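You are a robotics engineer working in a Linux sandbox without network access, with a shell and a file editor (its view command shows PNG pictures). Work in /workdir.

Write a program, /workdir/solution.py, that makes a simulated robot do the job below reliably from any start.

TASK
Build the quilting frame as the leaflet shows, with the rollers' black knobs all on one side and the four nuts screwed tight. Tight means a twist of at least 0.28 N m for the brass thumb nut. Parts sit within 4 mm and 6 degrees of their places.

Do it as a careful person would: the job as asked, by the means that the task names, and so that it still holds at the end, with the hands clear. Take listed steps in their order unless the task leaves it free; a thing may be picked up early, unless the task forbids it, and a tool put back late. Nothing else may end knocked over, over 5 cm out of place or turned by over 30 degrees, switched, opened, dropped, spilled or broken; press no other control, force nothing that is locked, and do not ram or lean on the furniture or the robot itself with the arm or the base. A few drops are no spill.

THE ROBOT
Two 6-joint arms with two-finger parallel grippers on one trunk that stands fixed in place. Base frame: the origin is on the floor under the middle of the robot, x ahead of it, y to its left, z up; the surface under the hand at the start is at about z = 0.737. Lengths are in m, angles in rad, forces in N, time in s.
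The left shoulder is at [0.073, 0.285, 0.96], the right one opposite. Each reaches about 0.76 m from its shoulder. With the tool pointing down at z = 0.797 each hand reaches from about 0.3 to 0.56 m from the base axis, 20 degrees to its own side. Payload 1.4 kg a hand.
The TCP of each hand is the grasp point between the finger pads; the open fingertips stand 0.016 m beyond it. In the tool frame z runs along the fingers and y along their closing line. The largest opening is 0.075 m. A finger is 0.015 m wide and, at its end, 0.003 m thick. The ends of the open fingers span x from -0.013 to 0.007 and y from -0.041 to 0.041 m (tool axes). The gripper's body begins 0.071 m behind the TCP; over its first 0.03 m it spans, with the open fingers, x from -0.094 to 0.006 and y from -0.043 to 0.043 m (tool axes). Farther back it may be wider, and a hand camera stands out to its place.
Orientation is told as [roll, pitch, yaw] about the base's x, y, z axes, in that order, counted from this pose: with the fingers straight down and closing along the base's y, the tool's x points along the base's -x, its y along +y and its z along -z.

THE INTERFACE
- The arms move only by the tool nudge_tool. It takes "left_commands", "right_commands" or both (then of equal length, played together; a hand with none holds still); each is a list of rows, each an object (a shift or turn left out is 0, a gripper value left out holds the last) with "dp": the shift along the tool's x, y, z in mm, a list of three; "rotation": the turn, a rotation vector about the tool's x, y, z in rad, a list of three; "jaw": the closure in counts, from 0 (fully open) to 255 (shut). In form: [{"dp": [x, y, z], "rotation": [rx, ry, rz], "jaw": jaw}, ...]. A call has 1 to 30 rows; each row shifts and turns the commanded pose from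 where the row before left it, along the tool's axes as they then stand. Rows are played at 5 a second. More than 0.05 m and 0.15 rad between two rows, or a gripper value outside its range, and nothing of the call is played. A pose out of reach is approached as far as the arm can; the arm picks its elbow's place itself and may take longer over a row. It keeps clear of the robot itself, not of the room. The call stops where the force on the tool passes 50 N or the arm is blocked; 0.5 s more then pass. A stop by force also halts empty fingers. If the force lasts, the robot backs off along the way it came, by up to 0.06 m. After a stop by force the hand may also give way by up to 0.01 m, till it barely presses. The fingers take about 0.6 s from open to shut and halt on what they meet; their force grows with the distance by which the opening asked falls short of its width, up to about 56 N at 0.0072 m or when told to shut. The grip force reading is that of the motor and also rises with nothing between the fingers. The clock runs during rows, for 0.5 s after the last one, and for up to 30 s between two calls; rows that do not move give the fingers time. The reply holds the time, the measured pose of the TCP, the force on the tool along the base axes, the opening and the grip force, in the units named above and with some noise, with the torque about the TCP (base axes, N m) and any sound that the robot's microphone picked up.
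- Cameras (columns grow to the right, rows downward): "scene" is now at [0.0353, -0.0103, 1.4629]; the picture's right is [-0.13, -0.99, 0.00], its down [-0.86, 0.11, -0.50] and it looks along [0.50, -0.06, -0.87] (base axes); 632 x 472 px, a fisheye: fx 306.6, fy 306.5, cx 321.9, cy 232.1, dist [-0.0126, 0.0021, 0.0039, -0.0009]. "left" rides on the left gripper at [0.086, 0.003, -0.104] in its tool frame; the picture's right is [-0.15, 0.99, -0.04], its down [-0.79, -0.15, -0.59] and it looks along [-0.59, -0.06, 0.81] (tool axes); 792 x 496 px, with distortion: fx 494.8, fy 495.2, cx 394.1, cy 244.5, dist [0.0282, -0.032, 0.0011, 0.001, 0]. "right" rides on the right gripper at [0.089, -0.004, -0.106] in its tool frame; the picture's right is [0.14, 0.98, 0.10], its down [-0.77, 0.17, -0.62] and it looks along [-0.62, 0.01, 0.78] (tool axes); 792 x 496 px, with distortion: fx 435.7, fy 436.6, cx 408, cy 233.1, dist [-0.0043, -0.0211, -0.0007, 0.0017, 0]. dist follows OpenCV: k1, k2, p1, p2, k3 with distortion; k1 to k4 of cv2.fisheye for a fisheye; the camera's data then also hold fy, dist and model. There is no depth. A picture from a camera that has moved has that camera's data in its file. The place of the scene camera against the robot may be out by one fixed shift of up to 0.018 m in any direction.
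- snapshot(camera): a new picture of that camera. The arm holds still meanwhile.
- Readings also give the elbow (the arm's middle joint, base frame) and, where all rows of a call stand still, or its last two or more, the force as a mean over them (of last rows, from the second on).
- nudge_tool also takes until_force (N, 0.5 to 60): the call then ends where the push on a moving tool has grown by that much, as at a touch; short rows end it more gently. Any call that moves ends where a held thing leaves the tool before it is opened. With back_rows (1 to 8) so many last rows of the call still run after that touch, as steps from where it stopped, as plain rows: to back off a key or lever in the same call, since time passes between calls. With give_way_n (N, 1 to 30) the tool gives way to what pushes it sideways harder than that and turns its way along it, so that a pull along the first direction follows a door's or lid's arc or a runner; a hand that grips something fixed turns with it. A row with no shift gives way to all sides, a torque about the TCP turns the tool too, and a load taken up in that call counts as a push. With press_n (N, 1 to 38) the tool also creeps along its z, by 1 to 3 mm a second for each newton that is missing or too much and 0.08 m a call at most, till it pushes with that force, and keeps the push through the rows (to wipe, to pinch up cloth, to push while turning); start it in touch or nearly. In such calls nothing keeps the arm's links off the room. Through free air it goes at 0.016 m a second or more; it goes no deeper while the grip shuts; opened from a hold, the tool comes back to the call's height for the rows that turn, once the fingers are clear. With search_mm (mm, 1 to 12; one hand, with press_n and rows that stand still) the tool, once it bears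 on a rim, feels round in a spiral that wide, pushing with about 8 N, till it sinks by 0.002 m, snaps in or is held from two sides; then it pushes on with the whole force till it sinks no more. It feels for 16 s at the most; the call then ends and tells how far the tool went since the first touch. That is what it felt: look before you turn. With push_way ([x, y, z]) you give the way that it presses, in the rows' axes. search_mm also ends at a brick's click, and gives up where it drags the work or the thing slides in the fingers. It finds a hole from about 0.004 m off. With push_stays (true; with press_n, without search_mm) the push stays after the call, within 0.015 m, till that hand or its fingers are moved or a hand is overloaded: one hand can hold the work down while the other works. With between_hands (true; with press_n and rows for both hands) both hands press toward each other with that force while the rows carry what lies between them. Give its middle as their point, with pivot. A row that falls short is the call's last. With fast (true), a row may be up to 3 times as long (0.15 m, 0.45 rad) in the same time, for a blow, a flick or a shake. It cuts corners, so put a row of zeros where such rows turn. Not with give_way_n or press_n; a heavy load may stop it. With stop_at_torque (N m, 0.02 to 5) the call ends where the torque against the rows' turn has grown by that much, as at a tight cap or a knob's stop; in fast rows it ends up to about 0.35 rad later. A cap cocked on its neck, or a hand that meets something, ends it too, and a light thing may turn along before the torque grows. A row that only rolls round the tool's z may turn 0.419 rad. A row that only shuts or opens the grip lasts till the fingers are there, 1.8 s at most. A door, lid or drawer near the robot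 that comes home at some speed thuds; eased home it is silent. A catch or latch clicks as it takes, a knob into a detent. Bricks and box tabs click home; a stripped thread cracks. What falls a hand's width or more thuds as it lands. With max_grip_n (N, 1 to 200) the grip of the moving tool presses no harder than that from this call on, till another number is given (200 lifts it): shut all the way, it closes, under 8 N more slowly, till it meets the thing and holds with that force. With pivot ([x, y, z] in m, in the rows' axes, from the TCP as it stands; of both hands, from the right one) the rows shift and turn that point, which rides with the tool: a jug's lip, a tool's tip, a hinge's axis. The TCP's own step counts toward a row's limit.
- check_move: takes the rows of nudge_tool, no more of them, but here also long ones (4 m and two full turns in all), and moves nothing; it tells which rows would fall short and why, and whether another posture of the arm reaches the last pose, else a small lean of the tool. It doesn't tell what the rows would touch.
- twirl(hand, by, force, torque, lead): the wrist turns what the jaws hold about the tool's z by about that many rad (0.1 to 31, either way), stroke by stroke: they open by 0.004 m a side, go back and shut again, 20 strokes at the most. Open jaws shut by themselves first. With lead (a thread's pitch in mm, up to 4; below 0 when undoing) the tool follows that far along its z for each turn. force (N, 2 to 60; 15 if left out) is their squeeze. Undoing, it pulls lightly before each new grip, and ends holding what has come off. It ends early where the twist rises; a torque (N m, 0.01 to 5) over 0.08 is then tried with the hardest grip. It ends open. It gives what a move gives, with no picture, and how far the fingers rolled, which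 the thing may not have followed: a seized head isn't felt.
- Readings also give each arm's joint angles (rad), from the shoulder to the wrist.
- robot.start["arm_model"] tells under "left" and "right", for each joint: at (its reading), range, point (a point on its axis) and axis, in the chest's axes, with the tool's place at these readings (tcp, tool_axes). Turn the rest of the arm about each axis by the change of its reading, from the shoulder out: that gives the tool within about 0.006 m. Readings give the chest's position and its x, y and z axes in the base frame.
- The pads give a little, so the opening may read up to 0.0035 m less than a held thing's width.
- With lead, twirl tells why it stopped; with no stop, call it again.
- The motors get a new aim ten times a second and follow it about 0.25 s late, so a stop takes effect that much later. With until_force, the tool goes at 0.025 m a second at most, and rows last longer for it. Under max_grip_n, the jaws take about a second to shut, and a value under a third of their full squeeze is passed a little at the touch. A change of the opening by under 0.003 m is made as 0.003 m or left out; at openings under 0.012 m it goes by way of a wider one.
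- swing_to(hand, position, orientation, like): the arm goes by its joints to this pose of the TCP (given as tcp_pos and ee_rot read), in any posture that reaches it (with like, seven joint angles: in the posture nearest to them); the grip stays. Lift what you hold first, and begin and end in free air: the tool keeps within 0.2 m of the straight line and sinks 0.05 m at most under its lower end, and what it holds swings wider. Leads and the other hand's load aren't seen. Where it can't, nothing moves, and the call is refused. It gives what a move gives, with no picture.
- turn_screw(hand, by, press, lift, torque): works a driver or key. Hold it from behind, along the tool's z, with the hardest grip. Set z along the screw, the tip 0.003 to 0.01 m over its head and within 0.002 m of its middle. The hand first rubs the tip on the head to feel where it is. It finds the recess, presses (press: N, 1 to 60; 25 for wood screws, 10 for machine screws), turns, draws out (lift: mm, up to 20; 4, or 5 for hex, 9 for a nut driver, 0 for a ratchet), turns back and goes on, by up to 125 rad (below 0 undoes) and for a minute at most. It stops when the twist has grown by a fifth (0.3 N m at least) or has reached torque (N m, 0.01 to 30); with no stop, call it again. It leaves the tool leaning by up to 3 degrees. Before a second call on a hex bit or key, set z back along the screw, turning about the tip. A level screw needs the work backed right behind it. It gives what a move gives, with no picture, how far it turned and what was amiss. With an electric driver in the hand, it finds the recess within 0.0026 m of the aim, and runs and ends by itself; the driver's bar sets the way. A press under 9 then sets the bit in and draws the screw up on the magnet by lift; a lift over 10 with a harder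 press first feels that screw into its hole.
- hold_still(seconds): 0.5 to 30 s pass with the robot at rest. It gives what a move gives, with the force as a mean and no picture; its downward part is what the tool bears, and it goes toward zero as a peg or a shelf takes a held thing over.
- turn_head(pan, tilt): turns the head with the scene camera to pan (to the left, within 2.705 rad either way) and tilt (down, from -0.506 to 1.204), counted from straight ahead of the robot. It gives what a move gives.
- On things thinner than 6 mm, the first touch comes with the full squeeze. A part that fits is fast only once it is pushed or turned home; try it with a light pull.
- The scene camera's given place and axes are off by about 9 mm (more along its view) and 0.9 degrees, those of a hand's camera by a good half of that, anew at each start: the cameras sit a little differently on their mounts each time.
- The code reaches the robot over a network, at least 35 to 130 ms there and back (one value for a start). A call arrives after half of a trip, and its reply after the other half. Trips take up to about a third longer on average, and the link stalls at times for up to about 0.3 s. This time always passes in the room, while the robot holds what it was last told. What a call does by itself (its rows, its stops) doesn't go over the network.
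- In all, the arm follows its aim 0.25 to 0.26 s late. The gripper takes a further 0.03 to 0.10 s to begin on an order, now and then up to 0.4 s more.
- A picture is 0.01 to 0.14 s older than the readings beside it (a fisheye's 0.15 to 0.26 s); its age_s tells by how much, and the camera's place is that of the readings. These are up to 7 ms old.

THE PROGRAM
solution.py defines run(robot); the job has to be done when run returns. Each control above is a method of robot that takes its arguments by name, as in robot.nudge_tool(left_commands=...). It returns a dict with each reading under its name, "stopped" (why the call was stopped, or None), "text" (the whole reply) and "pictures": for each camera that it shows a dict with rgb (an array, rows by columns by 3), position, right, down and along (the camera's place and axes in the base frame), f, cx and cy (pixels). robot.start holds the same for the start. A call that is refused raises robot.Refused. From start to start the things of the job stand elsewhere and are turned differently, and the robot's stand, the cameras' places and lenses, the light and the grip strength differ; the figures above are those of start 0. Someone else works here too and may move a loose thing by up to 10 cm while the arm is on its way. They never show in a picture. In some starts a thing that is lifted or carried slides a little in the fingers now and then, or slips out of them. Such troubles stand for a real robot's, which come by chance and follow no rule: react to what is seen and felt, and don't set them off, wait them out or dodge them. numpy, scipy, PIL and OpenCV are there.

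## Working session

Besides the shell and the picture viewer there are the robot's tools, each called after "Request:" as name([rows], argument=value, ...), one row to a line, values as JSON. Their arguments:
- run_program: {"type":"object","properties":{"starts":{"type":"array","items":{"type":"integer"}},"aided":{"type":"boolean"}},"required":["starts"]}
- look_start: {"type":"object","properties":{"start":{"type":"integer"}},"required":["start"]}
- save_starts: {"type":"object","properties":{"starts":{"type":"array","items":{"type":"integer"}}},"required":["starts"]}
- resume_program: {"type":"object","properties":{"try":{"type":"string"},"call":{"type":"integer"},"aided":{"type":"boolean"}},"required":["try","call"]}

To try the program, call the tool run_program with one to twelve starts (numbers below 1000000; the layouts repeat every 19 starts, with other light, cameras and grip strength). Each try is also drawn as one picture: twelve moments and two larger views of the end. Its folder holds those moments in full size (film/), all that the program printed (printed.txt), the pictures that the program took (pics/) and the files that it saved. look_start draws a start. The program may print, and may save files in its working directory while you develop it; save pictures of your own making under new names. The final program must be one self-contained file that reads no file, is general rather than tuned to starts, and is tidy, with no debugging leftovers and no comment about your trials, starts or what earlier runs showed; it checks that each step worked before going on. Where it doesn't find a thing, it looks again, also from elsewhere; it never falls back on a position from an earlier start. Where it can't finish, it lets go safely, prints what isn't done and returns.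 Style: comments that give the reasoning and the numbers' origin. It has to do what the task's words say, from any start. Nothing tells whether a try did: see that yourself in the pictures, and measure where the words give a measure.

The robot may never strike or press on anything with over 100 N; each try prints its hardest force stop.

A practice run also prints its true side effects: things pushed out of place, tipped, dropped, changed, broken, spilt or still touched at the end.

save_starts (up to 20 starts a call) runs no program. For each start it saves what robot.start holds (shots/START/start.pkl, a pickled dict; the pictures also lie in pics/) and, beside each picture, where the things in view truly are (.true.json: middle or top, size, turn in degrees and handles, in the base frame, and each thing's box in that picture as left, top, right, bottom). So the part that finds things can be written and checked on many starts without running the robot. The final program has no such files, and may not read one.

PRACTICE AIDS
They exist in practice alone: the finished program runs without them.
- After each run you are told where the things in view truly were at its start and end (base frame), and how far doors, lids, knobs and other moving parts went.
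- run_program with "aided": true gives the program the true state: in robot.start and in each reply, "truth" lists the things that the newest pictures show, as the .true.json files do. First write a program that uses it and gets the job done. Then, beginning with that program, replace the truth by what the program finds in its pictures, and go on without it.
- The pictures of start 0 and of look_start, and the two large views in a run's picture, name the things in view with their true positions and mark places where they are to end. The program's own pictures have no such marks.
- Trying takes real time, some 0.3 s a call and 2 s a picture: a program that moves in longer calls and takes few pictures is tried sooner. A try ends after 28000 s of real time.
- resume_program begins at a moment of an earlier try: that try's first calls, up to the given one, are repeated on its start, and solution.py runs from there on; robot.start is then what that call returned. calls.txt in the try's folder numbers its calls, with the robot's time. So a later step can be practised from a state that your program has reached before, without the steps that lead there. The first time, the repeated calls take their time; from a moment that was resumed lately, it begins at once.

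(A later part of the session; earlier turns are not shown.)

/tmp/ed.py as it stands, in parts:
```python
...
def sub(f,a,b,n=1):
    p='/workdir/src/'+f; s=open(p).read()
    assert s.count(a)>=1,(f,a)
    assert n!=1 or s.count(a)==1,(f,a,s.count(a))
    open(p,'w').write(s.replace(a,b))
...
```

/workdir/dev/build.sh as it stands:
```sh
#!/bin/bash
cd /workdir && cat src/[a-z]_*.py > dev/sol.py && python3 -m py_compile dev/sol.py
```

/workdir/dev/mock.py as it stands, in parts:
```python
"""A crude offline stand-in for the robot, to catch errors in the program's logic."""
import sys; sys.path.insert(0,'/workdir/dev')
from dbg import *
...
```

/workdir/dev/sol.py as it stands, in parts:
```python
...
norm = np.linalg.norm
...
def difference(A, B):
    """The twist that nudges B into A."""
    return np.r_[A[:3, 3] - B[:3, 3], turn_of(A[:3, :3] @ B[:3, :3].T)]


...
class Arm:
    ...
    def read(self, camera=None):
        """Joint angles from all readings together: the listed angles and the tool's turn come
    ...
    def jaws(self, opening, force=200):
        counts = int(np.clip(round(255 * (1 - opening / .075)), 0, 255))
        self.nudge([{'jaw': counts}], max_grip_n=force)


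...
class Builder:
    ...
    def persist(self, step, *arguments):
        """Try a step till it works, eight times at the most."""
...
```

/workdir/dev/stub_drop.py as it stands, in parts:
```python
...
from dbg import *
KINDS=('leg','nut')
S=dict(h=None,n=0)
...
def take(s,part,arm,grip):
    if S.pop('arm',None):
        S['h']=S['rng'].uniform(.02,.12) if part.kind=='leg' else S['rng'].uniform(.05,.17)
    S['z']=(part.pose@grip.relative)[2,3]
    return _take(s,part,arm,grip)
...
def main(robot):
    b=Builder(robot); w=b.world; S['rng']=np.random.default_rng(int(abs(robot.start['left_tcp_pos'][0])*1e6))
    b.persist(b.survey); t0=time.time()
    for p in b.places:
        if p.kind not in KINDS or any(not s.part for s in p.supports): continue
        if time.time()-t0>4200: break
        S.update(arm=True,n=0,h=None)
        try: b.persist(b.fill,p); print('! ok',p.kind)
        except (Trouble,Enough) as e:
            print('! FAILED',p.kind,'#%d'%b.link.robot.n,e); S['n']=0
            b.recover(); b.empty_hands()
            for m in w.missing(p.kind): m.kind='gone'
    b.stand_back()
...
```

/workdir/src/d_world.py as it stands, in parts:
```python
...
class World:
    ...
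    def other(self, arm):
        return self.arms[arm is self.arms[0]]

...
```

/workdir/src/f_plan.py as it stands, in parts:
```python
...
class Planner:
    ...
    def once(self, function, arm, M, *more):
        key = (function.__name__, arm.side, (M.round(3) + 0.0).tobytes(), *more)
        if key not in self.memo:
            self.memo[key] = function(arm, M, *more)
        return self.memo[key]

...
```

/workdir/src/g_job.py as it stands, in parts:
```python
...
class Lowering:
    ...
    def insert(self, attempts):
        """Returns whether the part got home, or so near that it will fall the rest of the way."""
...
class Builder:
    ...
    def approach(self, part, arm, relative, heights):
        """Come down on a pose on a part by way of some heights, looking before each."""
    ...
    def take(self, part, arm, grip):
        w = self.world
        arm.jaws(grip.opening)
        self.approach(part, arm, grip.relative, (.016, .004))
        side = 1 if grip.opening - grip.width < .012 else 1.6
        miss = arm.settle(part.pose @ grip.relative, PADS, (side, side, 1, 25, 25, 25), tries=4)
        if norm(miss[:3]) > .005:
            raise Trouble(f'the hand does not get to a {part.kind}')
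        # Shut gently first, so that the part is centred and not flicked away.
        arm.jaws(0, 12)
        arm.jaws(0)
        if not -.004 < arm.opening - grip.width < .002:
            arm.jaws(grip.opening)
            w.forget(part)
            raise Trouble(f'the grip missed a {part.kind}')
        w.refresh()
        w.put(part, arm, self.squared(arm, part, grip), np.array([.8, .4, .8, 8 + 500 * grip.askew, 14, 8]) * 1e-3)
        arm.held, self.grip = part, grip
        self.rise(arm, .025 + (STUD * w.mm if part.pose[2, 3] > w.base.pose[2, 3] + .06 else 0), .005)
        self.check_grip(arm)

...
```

```bash
cd /workdir && sed -n 1,441p src/f_plan.py
```

```text
# ------------------------------------------------------------------------------------------
# Clearance
# ------------------------------------------------------------------------------------------
def skin(corners, spacing):
    """Points all over the faces of a block."""
    C = np.reshape(corners, (2, 2, 2, 3))
    weights = []
    for axis in range(3):
        count = int(norm(np.diff(C, axis=axis), axis=3).max() / spacing) + 2
        weights.append(np.linspace([1, 0], [0, 1], count))
    grid = np.einsum('ia,jb,kc,abcx->ijkx', *weights, C)
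    outer = np.ones(grid.shape[:3], bool)
    outer[1:-1, 1:-1, 1:-1] = False
    return grid[outer]


def hand_balls(arm):
    """The shut hand as balls: middles, radii with 2 mm to spare, and which way each moves as the
    jaws open."""
    fingers = [skin(s.corners, (5 + 2 * (i % 3)) * MM) for i, s in enumerate(finger_shapes(0)[:6])]
    palm = skin(box([-44, 0, -72], [102, 86, 20], UNKNOWN).corners, 9 * MM)
    balls = [[-44, 0, z, 36 if z > -170 else 55] for z in range(-100, -261, -20)]   # motors
    balls += [[x, arm.side * x / 15, -120, 7] for x in range(-10, 81, 10)]          # camera's stalk
    balls += [[90, arm.side * 6, -121, 13], [*apply(arm.camera, [0, 0, -.015]) / MM, 9]]
    balls = np.array(balls) * MM
    points = np.vstack([*fingers, palm, balls[:, :3]])
    radii = np.r_[np.zeros(len(points) - len(balls)), balls[:, 3]]
    sides = np.concatenate([np.full(len(f), 1 if i > 2 else -1) for i, f in enumerate(fingers)])
    return points, radii + 2 * MM, np.r_[sides, np.zeros(len(points) - len(sides))]


SKINS = {kind: np.vstack([skin(box(s.middle / MM, 2 * s.half / MM, UNKNOWN).corners, 10 * MM)
                          for s in solids if s.material != HOLE])
         for kind, solids in SHAPES.items() if kind != 'board'}


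def box_distance(points, middle, half, axis=None):
    """Signed distance to a box, or to the cylinder about one of its axes."""
    d = abs(points - middle)
    if axis is None:
        d = d - half
    else:
        d = np.c_[d[:, axis] - half[axis], np.hypot(d[:, axis - 1], d[:, axis - 2]) - half[axis - 1]]
    return np.sqrt((d.clip(0) ** 2).sum(1)) + d.max(1).clip(None, 0)


def limb_gap(points, radii, limbs):
    """Least distance from some balls to limbs, each given by its two ends and its radius."""
    gaps = []
    for a, b, radius in limbs:
        share = np.clip((points - a) @ (b - a) / ((b - a) @ (b - a)), 0, 1)
        gaps.append((norm(points - a - share[:, None] * (b - a), axis=1) - radii).min() - radius)
    return min(gaps)


# ------------------------------------------------------------------------------------------
# Planning
# ------------------------------------------------------------------------------------------
FAR = .04            # clearances beyond this make no difference
ASKEW = 12 * DEG     # the most that leaves the higher pad 3 mm of a keeper bar's side
UPRIGHT = .99        # cosine of the most that a leg can lean in a hole
NUT_OPENING = .042   # leaves 8 mm on each side of a nut while the hand swings back


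class Grip:
    """The tool's pose on a part, the width between the pads, the opening to come with, and the
    angle by which the pads lean against the part's faces."""

    def __init__(self, relative, width, opening, cost, askew=0.0):
        self.relative, self.width, self.opening = relative, width, opening
        self.cost, self.askew = cost, askew


class Place:
    """Where a part can be put: on a parent, entered from so many mm above.  A part that is set
    down on an edge then falls over to its landing."""

    def __init__(self, kind, parent, relative, entry=0, supports=(), landing=None):
        self.kind, self.parent, self.relative = kind, parent, relative
        self.entry, self.supports, self.landing = entry, supports, landing or self
        self.part, self.tight = None, False

    @property
    def done(self):
        return self.tight if self.kind == 'nut' else self.part is not None


def symmetries(kind):
    """The turns of a part about its origin that make no difference to the frame."""
    round_about = np.arange(24) * 15 * DEG
    vectors = dict(leg=np.outer(round_about[::6], EZ), rail=[0 * EZ, np.pi * EZ],
                   keeper=[0 * EZ, np.pi * EZ, np.pi * EX, np.pi * EY],
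                   roller=np.outer(round_about, EX), nut=np.outer(round_about, EZ))[kind]
    return [pose(turn(v)) for v in vectors]


def pinches(kind, awkward):
    """Where pads can take a part: closing line, middle (mm), width, room to add, and cost."""
    angles = np.arange(12) * 15 * DEG
    if kind == 'leg':
        found = ([(way, [0, 0, z], LEG_SIDE, 22, (66 - z) / 100) for way in (EX, EY) for z in (66, 60, 52)]
                 + [(turn(a * EZ) @ EX, [0, 0, LEG_BODY + 22], 7.5, 24, 1.0) for a in angles])
        if awkward:  # for one that has fallen among other things
            found += [(way, [0, 0, z], LEG_SIDE if z > 0 else TENON, 9, 1.2 - z / 80) for way in (EX, EY) for z in (56, 35, 12, -9)]
            found += [(turn(a * EZ) @ EX, [0, 0, LEG_BODY + z], 7.5, 9, 1.5 + z / 40) for a in angles for z in (12, 24, 36)]
        return found
    if kind == 'roller':
        return [(turn(a * EX) @ EY, [x, 0, 0], ROLLER_DIAMETER, 13, abs(x - 8) / 60)
                for a in angles for x in (-32, 8, 48)]
    if kind == 'nut':
        return ([(turn(a * EZ) @ EX, [0, 0, 0], NUT_DIAMETER, room, 9 / room - .5) for a in angles for room in (18, 8)]
                + [(EZ, [0, 0, 0], NUT_HEIGHT, 18, 1.0)])
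    height = RAIL_HEIGHT if kind == 'rail' else KEEPER_HEIGHT
    found = [(way, [x, 0, 0], width, room, (x / 40) ** 2 + 6 / room - .3) for x in (-55, -21, 0, 21, 55)
             for way, width in ((EY, BAR_WIDTH), (EZ, height)) for room in (20, 9)
             if x or kind == 'keeper' or not awkward and way is EY]  # a rail has a notch at x = 0
    if kind == 'rail' and awkward:  # lengthwise by a tooth: for a rail that lies far and crosswise
        found += [(EX, [x, 0, z], size, 8, .5 + abs(x) / 50 + z / 15)
                  for x, size in teeth(BAR_LENGTH, NOTCH_PITCH, NOTCH_WIDTH) for z in (7, 17)]
    return found


class Planner:
    """Chooses arms, grips and ways so that all is in reach and nothing gets touched."""

    def __init__(self, world):
        self.world = world
        self.balls = {arm: hand_balls(arm) for arm in world.arms}
        self.memo = {}  # results that hold while nothing moves

    def once(self, function, arm, M, *more):
        key = (function.__name__, arm.side, (M.round(3) + 0.0).tobytes(), *more)
        if key not in self.memo:
            self.memo[key] = function(arm, M, *more)
        return self.memo[key]

    def gap(self, points, radii, skip=(), lead=0.0):
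        """Least distance from some balls to the parts, the table, the leaflet and the robot's deck.
        The robot keeps a hand's aim off its deck, so there the aim's lead counts too."""
        w = self.world
        local = apply(inverse(w.board.pose), points)
        d = np.minimum.reduce([
            local[:, 2] + BOARD_SIZE[2] * w.mm,
            box_distance(points, DECK.middle, DECK.half) - lead,
            box_distance(local, [.55, 0, 0], [.3, .45, .26]),        # the leaflet stands in here
            box_distance(points, [-.04, 0, 1], [.06, .06, .6], 2)])  # the head's mast
        gap = min(FAR, (d - radii).min())
        radii = np.broadcast_to(radii, len(points))
        lowest = (points[:, 2] - radii).min()
        for body in w.known():
            top = apply(body.pose, body.bounds[0] * w.scale)[2] + abs(body.pose[2, :3]) @ body.bounds[1]
            if body in skip or isinstance(body.parent, Arm) or lowest > top + gap:
                continue
            local = apply(inverse(body.pose), points) / w.scale
            near = box_distance(local, *body.bounds) * w.scale - radii < gap
            for solid in body.solids if near.any() else ():
                if solid.material != HOLE:
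                    d = box_distance(local[near], solid.middle, solid.half, solid.axis)
                    gap = min(gap, (d * w.scale - radii[near]).min())
        return gap

    def hand_gap(self, arm, q, M, opening, skip=(), load=None, wary=True):
        """Clearance of a hand at M and of its load, from all things and both arms.  wary: allow
        for an error of 0.03 rad about the fingertips, and for an aim that leads by 2 cm."""
        points, radii, sides = self.balls[arm]
        radii = radii + wary * .03 * norm(points - EZ * FINGER_TIP * MM, axis=1)
        points = points + np.outer(sides * opening / 2, EY)
        outer = (points[:, 2] > -.09) | (points[:, 0] > 0)  # all but the wrist itself
        if load:
            carried = apply(load.relative, SKINS[load.kind] * self.world.scale)
            points, radii = np.vstack([points, carried]), np.r_[radii, np.zeros(len(carried))]
            outer = np.r_[outer, np.ones(len(carried), bool)]
        points = apply(M, points)
        gap = self.gap(points, radii, skip, wary * .02)
        other = self.world.other(arm)
        own, far = arm.chain(q)[1], other.chain(other.q)[1]
        own_limbs = [(own[1] - .1 * EZ, own[1], .07), (own[1], own[2], .055)]
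        far_limbs = [(far[1] - .1 * EZ, far[2], .07), (far[2], far[3], .07), (far[3], far[4], .07),
                     (far[4], other.pose[:3, 3], .08), (far[5], apply(other.pose, other.camera[:3, 3]), .04)]
        # The robot stops when the axes of two links come within 12 cm; these radii keep 15.
        links = np.linspace(own[1:5], own[2:], 6).reshape(-1, 3)
        return min(gap, limb_gap(points[outer], radii[outer], own_limbs + far_limbs), limb_gap(links, .08, far_limbs))

    def strain(self, arm, M, rise, margin=.07):
        """Cost of working at M for the joints, with room to rise; infinite if out of reach."""
        if M[2, 2] > -.2 or arm.room(arm.solve(shifted(M, .03 * unit(arm.points[1] - M[:3, 3])))) < -.15:
            return np.inf
        room = arm.room(arm.reach(M))
        if room > 0 and rise:
            room = min(room, arm.room(arm.reach(shifted(M, rise * EZ))) + .03)
        return (max(0, .3 - room) / .2) ** 2 if room > margin else np.inf

    def crowding(self, arm, M, opening, rise, skip=(), slack=0.0, wary=True):
        """Cost of the nearness of things at M and above; infinite if something is in the way."""
        q, gaps = arm.reach(M), []
        for height in (0, .006, rise / 2, rise, .05):
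            gaps.append(self.hand_gap(arm, q, shifted(M, height * EZ), opening, skip, wary=wary))
            if gaps[-1] < -slack:
                return np.inf
        eye = apply(M, arm.camera[:3, 3]) + .02 * EZ
        blind = cast([DECK_SCREEN], eye, [apply(M, PADS) - eye])[0][0] < 1
        # What lies under the fingertips is always near, so judge by the gaps higher up.
        return .6 * max(0, 1 - gaps[1] / .006) + .6 * max(0, 1 - gaps[-1] / .02) + .8 * blind

    def squeeze(self, arm, M, opening, rise):
        """Like crowding, but the hand may use up its margins, at a price."""
        cost = self.crowding(arm, M, opening, rise, wary=False)
        return cost if cost == np.inf else cost - min(0, self.hand_gap(arm, arm.reach(M), M, opening)) / .004

    def grips(self, kind, M, awkward=False):
        """All grips worth trying on a part that lies at M.  The awkward ones, by the fingers' very
        ends, by a tooth or askew, will do to lay a part down elsewhere but not to fit it."""
        mm, found = self.world.mm, []
        corners = np.vstack([s.corners for s in SHAPES[kind]]) * self.world.scale
        awkward &= kind != 'leg' or M[2, 2] < UPRIGHT
        for way, middle, width, room, cost in pinches(kind, awkward):
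            middle, down, opening = np.array(middle) * mm, -M[2, :3], width * mm + room * MM
            lean, tooth = abs(down @ way), way is EX and kind == 'rail'
            if lean > (.9 if kind == 'roller' or width < 8 else .6):  # round things can be taken aslant
                continue
            down = unit(down - (down @ way) * way)
            # The fingertips end 3 mm short of the part's underside, or of a notch's floor.
            extent = corners - middle
            if kind != 'nut' and abs(down[LONG_AXIS[kind]]) < .7:
                extent[:, LONG_AXIS[kind]] = 0
            floor = (extent @ down).max() - 3 * MM - tooth * (down[2] < -.7) * (RAIL_HEIGHT - NOTCH_DEPTH) * mm
            floor = min(floor, apply(M, middle)[2] - self.world.floors(apply(M, [middle]))[0] - 2.5 * MM)
            styles = [(min(floor, 9 * MM if kind == 'roller' else FINGER_TIP * MM), 0, cost)]
            if awkward and room < 10:
                top = -width / 2 * mm if kind == 'leg' else (extent @ down).min()
                styles.append((min(floor, top + 8 * MM), 0, cost + .6))
                styles += [(floor - opening / 2 * np.sin(ASKEW), k * ASKEW, cost + 1.5) for k in (-1, 1) if not tooth]
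            for (depth, askew, cost), y, tilt in itertools.product(
                    styles, (way, -way), np.arange(-30, 76, 2.5 if tooth else 7.5) * DEG):
                z = turn(-y * tilt) @ down
                x = np.cross(y, z)
                lowest = FINGER_TIP * (z @ down) + max(FINGER_FRONT * (x @ down), -3 * (x @ down))
                # The pad's middle over the stretch that meets the part goes onto the part's middle.
                pad = 2 * MM * x + max(0, FINGER_TIP * MM - 2 * MM - depth) * z
                p = middle - pad + (pad @ down + depth - lowest * MM) * down
                relative = turned(pose(np.c_[x, y, z], p), askew * np.cross(way, down), middle + depth * down)
                # A tilt of about 15 degrees lets the camera see a whole bar, and under a nut.
                found.append(Grip(relative, width * mm, opening, cost + (tilt - 15 * DEG) ** 2 + lean ** 2, abs(askew)))
        return found

    def goals(self, place):
        M = self.world.where(place)
        return [M @ S for S in symmetries(place.kind)]

    def picks(self, part, awkward=False):
        """(cost, arm, grip) of each grip on a part that is in reach, the cheapest first."""
        margin = .04 if awkward else .07
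        options = [(grip.cost + self.once(self.strain, arm, part.pose @ grip.relative, .025, margin), arm, grip)
                   for grip in self.grips(part.kind, part.pose, awkward) for arm in self.world.arms]
        return sorted((option for option in options if option[0] < np.inf), key=by_cost)

    def transfer(self, part, place, limit=np.inf, awkward=None):
        """The cheapest (cost, arm, grip) that takes a part to a place in one grip, or None.
        awkward: the picks to choose from, if not just the ordinary ones."""
        best, goals, rise = None, self.goals(place), place.entry * self.world.mm + .012
        for cost, arm, grip in awkward or self.picks(part):
            if cost >= limit:
                break
            M = part.pose @ grip.relative
            cost += self.once(self.squeeze if awkward else self.crowding, arm, M, grip.opening, .025)
            ends = [goal @ grip.relative for goal in goals if cost < limit]
            ends = [(cost + self.once(self.strain, arm, M, rise) + (1 + M[2, 2]) / 2, M) for M in ends]
            for total, M in sorted(ends, key=by_cost):
                if total < limit:
                    total += self.once(self.crowding, arm, M, grip.opening, rise, (part,))
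                if total < limit:
                    limit, best = total - .05, (total, arm, grip)  # smaller gains are not worth seeking
        return best

    def best_turn(self, arm, place, opening):
        """Which of its symmetries suits the part in a hand best at a place; None if none does."""
        M, rise = self.world.where(place), place.entry * self.world.mm + .012
        grip, best = inverse(arm.held.relative), (np.inf, None)
        for S in symmetries(place.kind):
            cost = self.strain(arm, M @ S @ grip, rise, .03) + np.arccos(-(M @ S @ grip)[2, 2]) ** 2
            if cost < best[0]:
                cost += self.crowding(arm, M @ S @ grip, opening, rise, slack=.005)
            if cost < best[0]:
                best = cost, S
        return best[1]

    def free_spots(self, part, arms, roll, lean):
        """Places on the mat or the base to lay a part down, the handiest for these arms first.  It
        is to lie rolled by an angle about its x axis, but may be let go at a lean from there."""
        w, spots = self.world, []

        def place(M, landing=None):
            relative = inverse(w.carrier(M).pose) @ M
            return Place(part.kind, w.carrier(M), pose(relative[:3, :3], relative[:3, 3] / w.scale), landing=landing)

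        yaws = np.arange(-150, 181, 30) if roll or lean.any() else [0] if part.kind == 'nut' else np.arange(-60, 91, 30)
        for x, y, yaw in itertools.product(np.arange(-.13, .14, .026), np.arange(-.35, .26, .025), yaws):
            M = w.on(w.board, pose(turn(yaw * DEG * EZ) @ turn(roll * EX), [x, y, 0]))
            ways, along = [M[:2, 3] - arm.foot for arm in arms], M[:2, 2 if part.kind in ('leg', 'nut') else 0]
            spots.append((sum(((norm(way) - .42) / .12) ** 2 + 1 - (unit(way) @ along) ** 2 for way in ways), M))
        tried = []
        for _, M in sorted(spots, key=by_cost):
            M = w.rest(part.kind, M)
            around = apply(M, SKINS[part.kind] * w.scale)
            if any(norm(difference(M, N) * [1, 1, 1, .06, .06, .06]) < .05 for N in tried):
                continue
            socket = norm(abs(apply(inverse(w.base.pose), around)[:, :2]) / w.mm - [SOCKET_X, SOCKET_Y], axis=1).min()
            if socket > 45 and np.ptp(w.floors(around)) < MM and self.gap(around + .012 * EZ, 0, (part,)) > .0115:
                tried.append(M)
                # A part that is nearly flat is let go 6 mm high, which the lower finger needs to open.
                # A steep one is set on its edge, or it would stay on the pad; that takes a shallow grip.
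                tipped = shifted(w.rest(part.kind, M @ pose(turn(lean))), (.006 if norm(lean) < .7 else .001) * EZ)
                yield place(tipped, place(M)) if lean.any() else place(M)

    def relay(self, part, place, spots, limit):
        """The cheapest (cost, arm, grip, spot) to pass a part on by way of some spot, or None.
        A spot from which it takes yet more steps is dear, the more so the less upright."""
        best, picks, actual = None, self.picks(part, awkward=True), part.pose
        for spot in spots if picks else ():
            first = self.transfer(part, spot, limit, picks)
            if first:
                part.pose = self.world.where(spot.landing)
                second = self.transfer(part, place, limit - first[0]) or [20 - 10 * part.pose[2, 2]]
                part.pose = actual
                if first[0] + second[0] < limit:
                    best = (first[0] + second[0], *first[1:], spot)
                    limit = best[0] - .2
                if second[0] < .7:
                    break
        return best

    def pushes(self, part):
        """How the fingers' straight edges can slide a part: direction, where the fingertips start,
        and whether that is in a notch."""
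        w, M = self.world, part.pose
        points, middle = apply(M, SKINS[part.kind] * w.scale), apply(M, part.bounds[0] * w.scale)
        axis = M[:3, LONG_AXIS[part.kind]] * [1, 1, 0] + 1e-6 * EX
        for angle in np.arange(0, 360, 30 if part.kind == 'nut' else 180) * DEG:
            way = turn(angle * EZ) @ unit(axis)
            behind = middle + way * (((points - middle) @ way).min() - .007)
            yield way, np.r_[behind[:2], points[:, 2].min() + .004], False
            if part.kind == 'rail' and M[2, 2] > -.5:
                notch = middle + (NOTCH_PITCH * way + 10 * M[:3, 2]) * w.mm
                yield way, np.r_[notch[:2], points[:, 2].max() - .002], True

    def shove(self, part):
        """For a part that no grip can take: the cheapest (cost, arm, hand's pose, shift, in a notch)
        that slides it to where one can, or None."""
        best, limit, actual = None, np.inf, part.pose
        core = apply(actual, SKINS[part.kind] * self.world.scale - 3 * MM * np.sign(SKINS[part.kind]))
        for way, point, notch in self.pushes(part):
            hands = []
            for arm, lean in itertools.product(self.world.arms, np.arange(-60, 61, 7.5) * DEG):
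                # Tilted by half their wedge's angle, the fingers sink deepest into a notch.
                M = tool_pose(0 * EZ, np.arctan2(-way[1], -way[0]), notch * 22 * DEG, lean)
                corner = apply(M, np.array([FINGER_FRONT, 0, FINGER_TIP]) * MM) - abs(np.sin(lean)) * 3 * MM * EZ
                M = shifted(M, point - corner)
                if self.strain(arm, M, .03) < np.inf:
                    hands.append((lean ** 2 + self.crowding(arm, M, 0, .03, (part,) * notch, wary=False), arm, M))
            for shift in np.outer(np.arange(1, 9) * .02, way):
                if self.gap(core + shift, 0, (part,)) < 0:
                    break
                hands = [(cost, arm, M) for cost, arm, M in hands
                         if cost + self.strain(arm, shifted(M, shift), .03) < limit
                         and self.hand_gap(arm, arm.reach(M), shifted(M, shift), 0, (part,), wary=False) > 0]
                if hands:
                    cost, arm, M = min(((cost + self.strain(arm, M, .03) + 15 * norm(shift), arm, M)
                                        for cost, arm, M in hands), key=by_cost)
                    part.pose = shifted(actual, shift)
                    cost += self.easiest(part, limit - cost)
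                    part.pose = actual
                    if cost < limit:
                        best, limit = (cost, arm, M, shift, notch), cost
        return best

    def easiest(self, part, limit):
        """Cost of the easiest grip on a part; infinite if there is none within a limit."""
        least = np.inf
        for cost, arm, grip in self.picks(part, awkward=True):
            if cost < min(least, limit) - .3:
                least = min(least, cost + self.once(self.squeeze, arm, part.pose @ grip.relative, grip.opening, .025))
        return least

    def strokes(self, nut, seat):
        """How to turn a nut down to its seat: arm, tilt, and the yaws at which a stroke begins and
        ends.  Far studs take a tilted hand, which keeps the elbow bent enough to steer well."""
        best = (-np.inf, None)
        for arm, tilt in itertools.product(self.world.arms, np.arange(10, 56, 5) * DEG):
            out, run = seat[:2, 3] - arm.foot, []
            for yaw in np.arctan2(out[1], out[0]) + np.arange(-100, 101, 5) * DEG:
                M = self.nut_grip(seat, yaw, tilt)
                strain = self.strain(arm, M, .012)
                if strain > 1.2 or self.hand_gap(arm, arm.reach(M), M, NUT_OPENING, (nut,)) < 0:
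                    run = []
                    continue
                run = [(start, max(worst, strain)) for start, worst in run] + [(yaw, strain)]
                for start, worst in run[:-8]:
                    merit = np.log(yaw - start) - .6 * worst - .3 * tilt
                    if merit > best[0]:
                        best = merit, (arm, tilt, yaw, start)
        if best[1] is None:
            raise Trouble('no hand can turn a nut on this stud')
        return best[1]

    def nut_grip(self, nut_pose, yaw, tilt):
        """The fingertips' lowest corners 3.5 mm above a nut's underside, beside its axis."""
        M = tool_pose([0, 0, 0], yaw, tilt)
        pad, corner = apply(M, [PADS, np.array([FINGER_FRONT, 0, FINGER_TIP]) * MM])
        bottom = nut_pose[:3, 3] - EZ * NUT_HEIGHT / 2 * self.world.mm
        return shifted(M, bottom - [pad[0], pad[1], corner[2] - 3.5 * MM])

    def way(self, arm, goal):
        """Joint readings that lead to a true pose clear of everything: up, across and down, no
        higher than needed, so that a part that slips has less far to fall."""
        ends = [arm.q, arm.reach(goal, .02)]
        if ends[1] is None:
            raise NoWay(f'the {arm.name} arm does not reach {goal[:3, 3].round(3)}')
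        poses = [arm.true_pose(q) for q in ends]
        least = min(0, *(self.hand_gap(arm, q, M, arm.opening, load=arm.held) for q, M in zip(ends, poses)))
        best = (-np.inf, None)
        for height, inward in itertools.product((0, .1, .14, .18, .22, .27, .33), (0, .07)):
            corners = [self.raised(arm, q, M, self.world.board.pose[2, 3] + height, inward * bool(height))
                       for q, M in zip(ends, poses)]
            path, worst = self.eased(arm, [ends[0], *corners, ends[1]]), 0
            for q in path:
                M = arm.true_pose(q)
                gap = self.hand_gap(arm, q, M, arm.opening, load=arm.held)
                # The arm cuts corners at speed: 25 mm to spare, less only near the ends.
                spare = min(.025, *(.25 * norm(difference(M, end) * [1, 1, 1, .15, .15, .15]) for end in poses))
                worst = min(worst, gap + .004 - spare) if gap > least - .003 else -np.inf
                if worst <= best[0]:
                    break
            if worst > best[0]:
                best = worst, path
            if worst >= 0:
                break
        if best[1] is None:
            raise NoWay(f'no free way for the {arm.name} arm')
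        return best[1]

    @staticmethod
```

```bash
cd /workdir && cat > /tmp/e3.py <<'EOF'
import sys; sys.path.insert(0,'/workdir/dev')
from ed import *
f='f_plan.py'
sub(f,"""        self.memo = {}  # results that hold while nothing moves
""","""        self.memo = {}    # results that hold while nothing moves
        self.failed = []  # the part and the grip of each take that came to nothing
""")
sub(f,"""    def picks(self, part, awkward=False):""","""    def distrust(self, part, grip):
        \"\"\"One failure may be chance; from the second on, the grips that failed give way to others.\"\"\"
        misses = [difference(grip.relative, other.relative) for body, other in self.failed if body is part]
        return (len(misses) > 1) * sum(norm(miss * [1, 1, 1, .04, .04, .04]) < .015 for miss in misses)

    def picks(self, part, awkward=False):""")
sub(f,"""        options = [(grip.cost + self.once(self.strain, arm, part.pose @ grip.relative, .025, margin), arm, grip)
""","""        options = [(grip.cost + self.distrust(part, grip)
                    + self.once(self.strain, arm, part.pose @ grip.relative, .025, margin), arm, grip)
""")
f='g_job.py'
sub(f,"""        w = self.world
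        arm.jaws(grip.opening)
        self.approach(""","""        w = self.world
        self.planner.failed.append((part, grip))  # till the part is in the hand
        arm.jaws(grip.opening)
        self.approach(""")
sub(f,"""        arm.held, self.grip = part, grip
""","""        arm.held, self.grip = self.planner.failed.pop()
""")
EOF
python3 /tmp/e3.py; dev/build.sh;  (timeout 570 python3 dev/mock.py 3 1 6 > /tmp/m3.txt 2>&1 & timeout 570 python3 dev/mock.py 11 2 8 17 > /tmp/m7.txt 2>&1; wait);  for n in 3 11; do grep -v "^   \|^  look" /tmp/mock$n/log.txt | cut -c1-50 | grep -v "True\|SCREW" | uniq -c | tail -22; done
```

```text
      1 ! dropped rail -1.0
      1 Trying again, as a rail slipped out of the fingers
      1 TAKE rail 5 left False 22.500000000138336 0.019159
      1 TAKE rail 5 left False 30.000000000099238 0.027497
      1 Trying again, as the grip missed a rail.
      1 TAKE rail 5 left False 30.000000000099238 0.027500
      1 Trying again, as the grip missed a rail.
      1 TAKE rail 5 left False 30.000000000099273 0.027502
      1 Trying again, as the grip missed a rail.
      1 TAKE rail 5 left False 30.000000000099238 0.027503
      1 Trying again, as the grip missed a rail.
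      1 TAKE rail 5 left False 30.000000000099238 0.027504
      1 Trying again, as the grip missed a rail.
      1 TAKE rail 5 left False 30.000000000099238 0.027505
      1 Trying again, as the grip missed a rail.
      1 TAKE rail 5 left False 30.000000000099238 0.027505
      1 Giving up, as the grip missed a rail.
      1 Not done: rail in place, roller in place, roller i
      1 TAKE leg 0 right False 22.50002215057035 0.0238836
      1 ! dropped roller 1.0
      1 Trying again, as a roller slipped out of the finge
      7 Trying again, as there is no way to get a roller t
      1 Giving up, as there is no way to get a roller to i
      1 Not done: roller in place, keeper in place, keeper
```

```bash
cd /workdir && grep -n "def loadlook" -A14 dev/dbg.py; ls /tmp/mock11 | head; grep -n "Trying\|dropped" -B3 /tmp/mock11/log.txt | sed -n 1,30p | cut -c1-170; cat dev/plan2.py
```

```text
61:def loadlook(run,n):
62-    w,pic,a,k=pickle.load(open(rundir(run)+'/dbg/%04d.pkl'%n,'rb'))
63-    pic.rgb=cv2.imdecode(pic.rgb,1).astype(np.float32); pic.tones=tones_of(pic.rgb); SAVE[0]=False
64-    for b in w.bodies: b.solids=SHAPES.get(b.kind,b.solids); b.__dict__.setdefault('marks',(0,0,0))
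65-    for x in w.arms:
66-        x.fingers.__dict__.setdefault('marks',(0,0,0))
67-        if not hasattr(x,'leads'): x.leads,x.leads_P=LEADS.ravel(),np.diag(LEADS_SPREAD.ravel()**2)
68-    return w,pic,a,k
69-def from_truth(w,things):
70-    """rough start values from the truth, for experiments"""
71-    g={}
72-    for t in things: g.setdefault(NAMES[t['name']],[]).append(t)
73-    w.scale=g['roller'][0]['size'][0]/.302; yaw=g['roller'][0]['yaw']*DEG
74-    r=np.mean([t['centre'] for t in g['roller']],0); l=np.mean([t['centre'] for t in g['leg']],0); c=(r*395+l*338)/733; c[2]=g['nut'][0]['foot_top_z'][0]
75-    w.put(w.board,None,flat(c,yaw),spread(3,2,0,.7))
dbg
log.pkl
log.txt
180-  look #294 left cam 0.5mm 0.10deg s=0.9987 f=0.89 (0.2s)  leg5:0.64/10
181-  look #296 left cam 0.2mm 0.04deg s=0.9986 f=0.89 (0.2s)  leg5:0.61/7
182-  look #302 left cam 0.1mm 0.01deg s=0.9986 f=0.89 (0.1s)  leg5:0.63/8 rol8:0.86/67
183:! dropped roller 1.0
184:Trying again, as a roller slipped out of the fingers.
--
232-  look #371 left cam 0.4mm 0.09deg s=0.9983 f=0.89 (0.2s)  leg2:0.51/7
233-      sits [ 0.3 -0.2 -0.7 -2.3  0.1 -0. ] 0.8735812420471382
234-  look #376 right cam 0.3mm 0.05deg s=0.9983 f=0.89 (0.3s) 
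235:Trying again, as there is no way to get a roller to its place.
236-  look #379 scene cam 1.2mm 0.10deg s=0.9983 f=0.00 (3.5s)  leg2:0.53/20 leg3:0.47/24 leg4:0.42/11 leg5:0.37/12 rol9:0.50/49
237-  look #381 right cam 0.0mm 0.01deg s=0.9983 f=0.89 (0.3s) 
238:Trying again, as there is no way to get a roller to its place.
239-  look #384 scene cam 0.6mm 0.04deg s=0.9983 f=0.00 (3.5s)  leg2:0.53/20 leg3:0.48/25 leg4:0.42/11 leg5:0.38/12 rol9:0.50/50
240-  look #386 right cam 0.0mm 0.00deg s=0.9983 f=0.89 (0.3s) 
241:Trying again, as there is no way to get a roller to its place.
242-  look #389 scene cam 0.4mm 0.02deg s=0.9983 f=0.00 (3.6s)  leg2:0.53/20 leg3:0.47/25 leg4:0.42/11 leg5:0.38/12 rol9:0.50/50
243-  look #391 right cam 0.1mm 0.01deg s=0.9983 f=0.89 (0.3s) 
244:Trying again, as there is no way to get a roller to its place.
245-  look #394 scene cam 0.3mm 0.02deg s=0.9983 f=0.00 (3.4s)  leg2:0.53/20 leg3:0.47/25 leg4:0.43/11 leg5:0.39/12 rol9:0.50/50
246-  look #396 right cam 0.0mm 0.00deg s=0.9983 f=0.89 (0.3s) 
247:Trying again, as there is no way to get a roller to its place.
248-  look #399 scene cam 0.2mm 0.01deg s=0.9983 f=0.00 (3.4s)  leg2:0.53/20 leg3:0.48/25 leg4:0.43/11 leg5:0.39/12 rol9:0.50/50
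249-  look #401 right cam 0.0mm 0.00deg s=0.9983 f=0.89 (0.3s) 
250:Trying again, as there is no way to get a roller to its place.
251-  look #404 scene cam 0.1mm 0.01deg s=0.9983 f=0.00 (3.4s)  leg2:0.53/21 leg3:0.47/25 leg4:0.42/11 leg5:0.38/12 rol9:0.50/49
252-  look #406 right cam 0.0mm 0.00deg s=0.9983 f=0.89 (0.3s) 
253:Trying again, as there is no way to get a roller to its place.
import sys; sys.path.insert(0,'/workdir/dev')
from crop import *
from multiprocessing import Pool
cases=[c for c in pickle.load(open('/tmp/t34.pkl','rb')) if c[2]=='leg' and '%s:%d'%(c[0][-3:],c[1]) in sys.argv[1:]]
def one(c):
    run,n,kind,truth=c; f='/tmp/leg_%s_%d.pkl'%(run,n)
    if not os.path.exists(f):
        w,pic=load(run,n); F=w.builder.finder; F.unexplained(pic); b=w.missing('leg')[0]; quiet(F.choose,pic,F.scan(pic,b),4); pickle.dump((w,b),open(f,'wb'))
    w,b=pickle.load(open(f,'rb')); B=w.builder
    for a in w.arms: a.q=a.reach(tool_pose([.25,.5*a.side,.99],.8*a.side))
    for leg,p in zip([l for l in B.loose('leg') if l is not b],[p for p in B.places[:3] if not p.part]): w.put(leg,w.base,w.where(p),np.zeros(6)); p.part=leg
    w.refresh(); B.planner.memo.clear(); t=time.time(); place=B.places[3]; plan=B.cheapest([b],place)
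    s='%s:%d %s axis %s '%(run[-3:],n,(b.pose[:3,3]*1000).round(),(b.pose[:3,2]*100).round())
    if plan:
        arm,g,target,_=plan; M=b.pose@g.relative
        s+='%s %s tilt %.0f w%.0f o%.0f z%.0f askew %d crowd %.1f'%(arm.name,'direct' if target is place else 'relay',np.arccos(-M[2,2])/DEG,g.width*1000,g.opening*1000,apply(g.relative,PADS)[2]*1000,g.askew>0,B.planner.squeeze(arm,M,g.opening,.025))
    else:
        p=B.planner.shove(b); s+='SHOVE %s'%(p[3]*1000) if p else 'NO WAY'
    return s+' %.0fs'%(time.time()-t)
print(*Pool(2).map(one,cases,1),sep='\n')
```

```bash
cd /workdir && python3 - <<'EOF'
s=open('dev/stub_drop.py').read()
s=s.replace("KINDS=('leg','nut')","KINDS=('leg','rail','roller','keeper','nut')")
s=s.replace("if time.time()-t0>4200: break\n        S.update(arm=True,n=0,h=None)","i=b.places.index(p)\n        if time.time()-t0>7000 or i>11: break\n        S.update(arm=i not in skip,n=0,h=None)")
s=s.replace("b.persist(b.survey); t0=time.time()","b.persist(b.survey); t0=time.time(); skip=[*S['rng'].permutation(4)[:2],S['rng'].integers(6,9)]; S['n']=-20; b.persist(b.prepare)")
s=s.replace("S['rng'].uniform(.05,.17)","S['rng'].uniform(.03,.16)")
open('dev/stub_drop.py','w').write(s)
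EOF
cp dev/stub_drop.py solution.py; sed -n 28,46p solution.py; df -h /workdir | tail -1; du -sh runs
```

```text
    if S['n']>16: raise Enough('too many views')
    return _view(s,*a,**k)
Builder.view=view
def main(robot):
    b=Builder(robot); w=b.world; S['rng']=np.random.default_rng(int(abs(robot.start['left_tcp_pos'][0])*1e6))
    b.persist(b.survey); t0=time.time(); skip=[*S['rng'].permutation(4)[:2],S['rng'].integers(6,9)]; S['n']=-20; b.persist(b.prepare)
    for p in b.places:
        if p.kind not in KINDS or any(not s.part for s in p.supports): continue
        i=b.places.index(p)
        if time.time()-t0>7000 or i>11: break
        S.update(arm=i not in skip,n=0,h=None)
        try: b.persist(b.fill,p); print('! ok',p.kind)
        except (Trouble,Enough) as e:
            print('! FAILED',p.kind,'#%d'%b.link.robot.n,e); S['n']=0
            b.recover(); b.empty_hands()
            for m in w.missing(p.kind): m.kind='gone'
    b.stand_back()
def run(robot):
    out=sys.stdout; import io; sys.stdout=io.StringIO()
/dev/vda        252G   20G   63G  24% /
17G	runs
```

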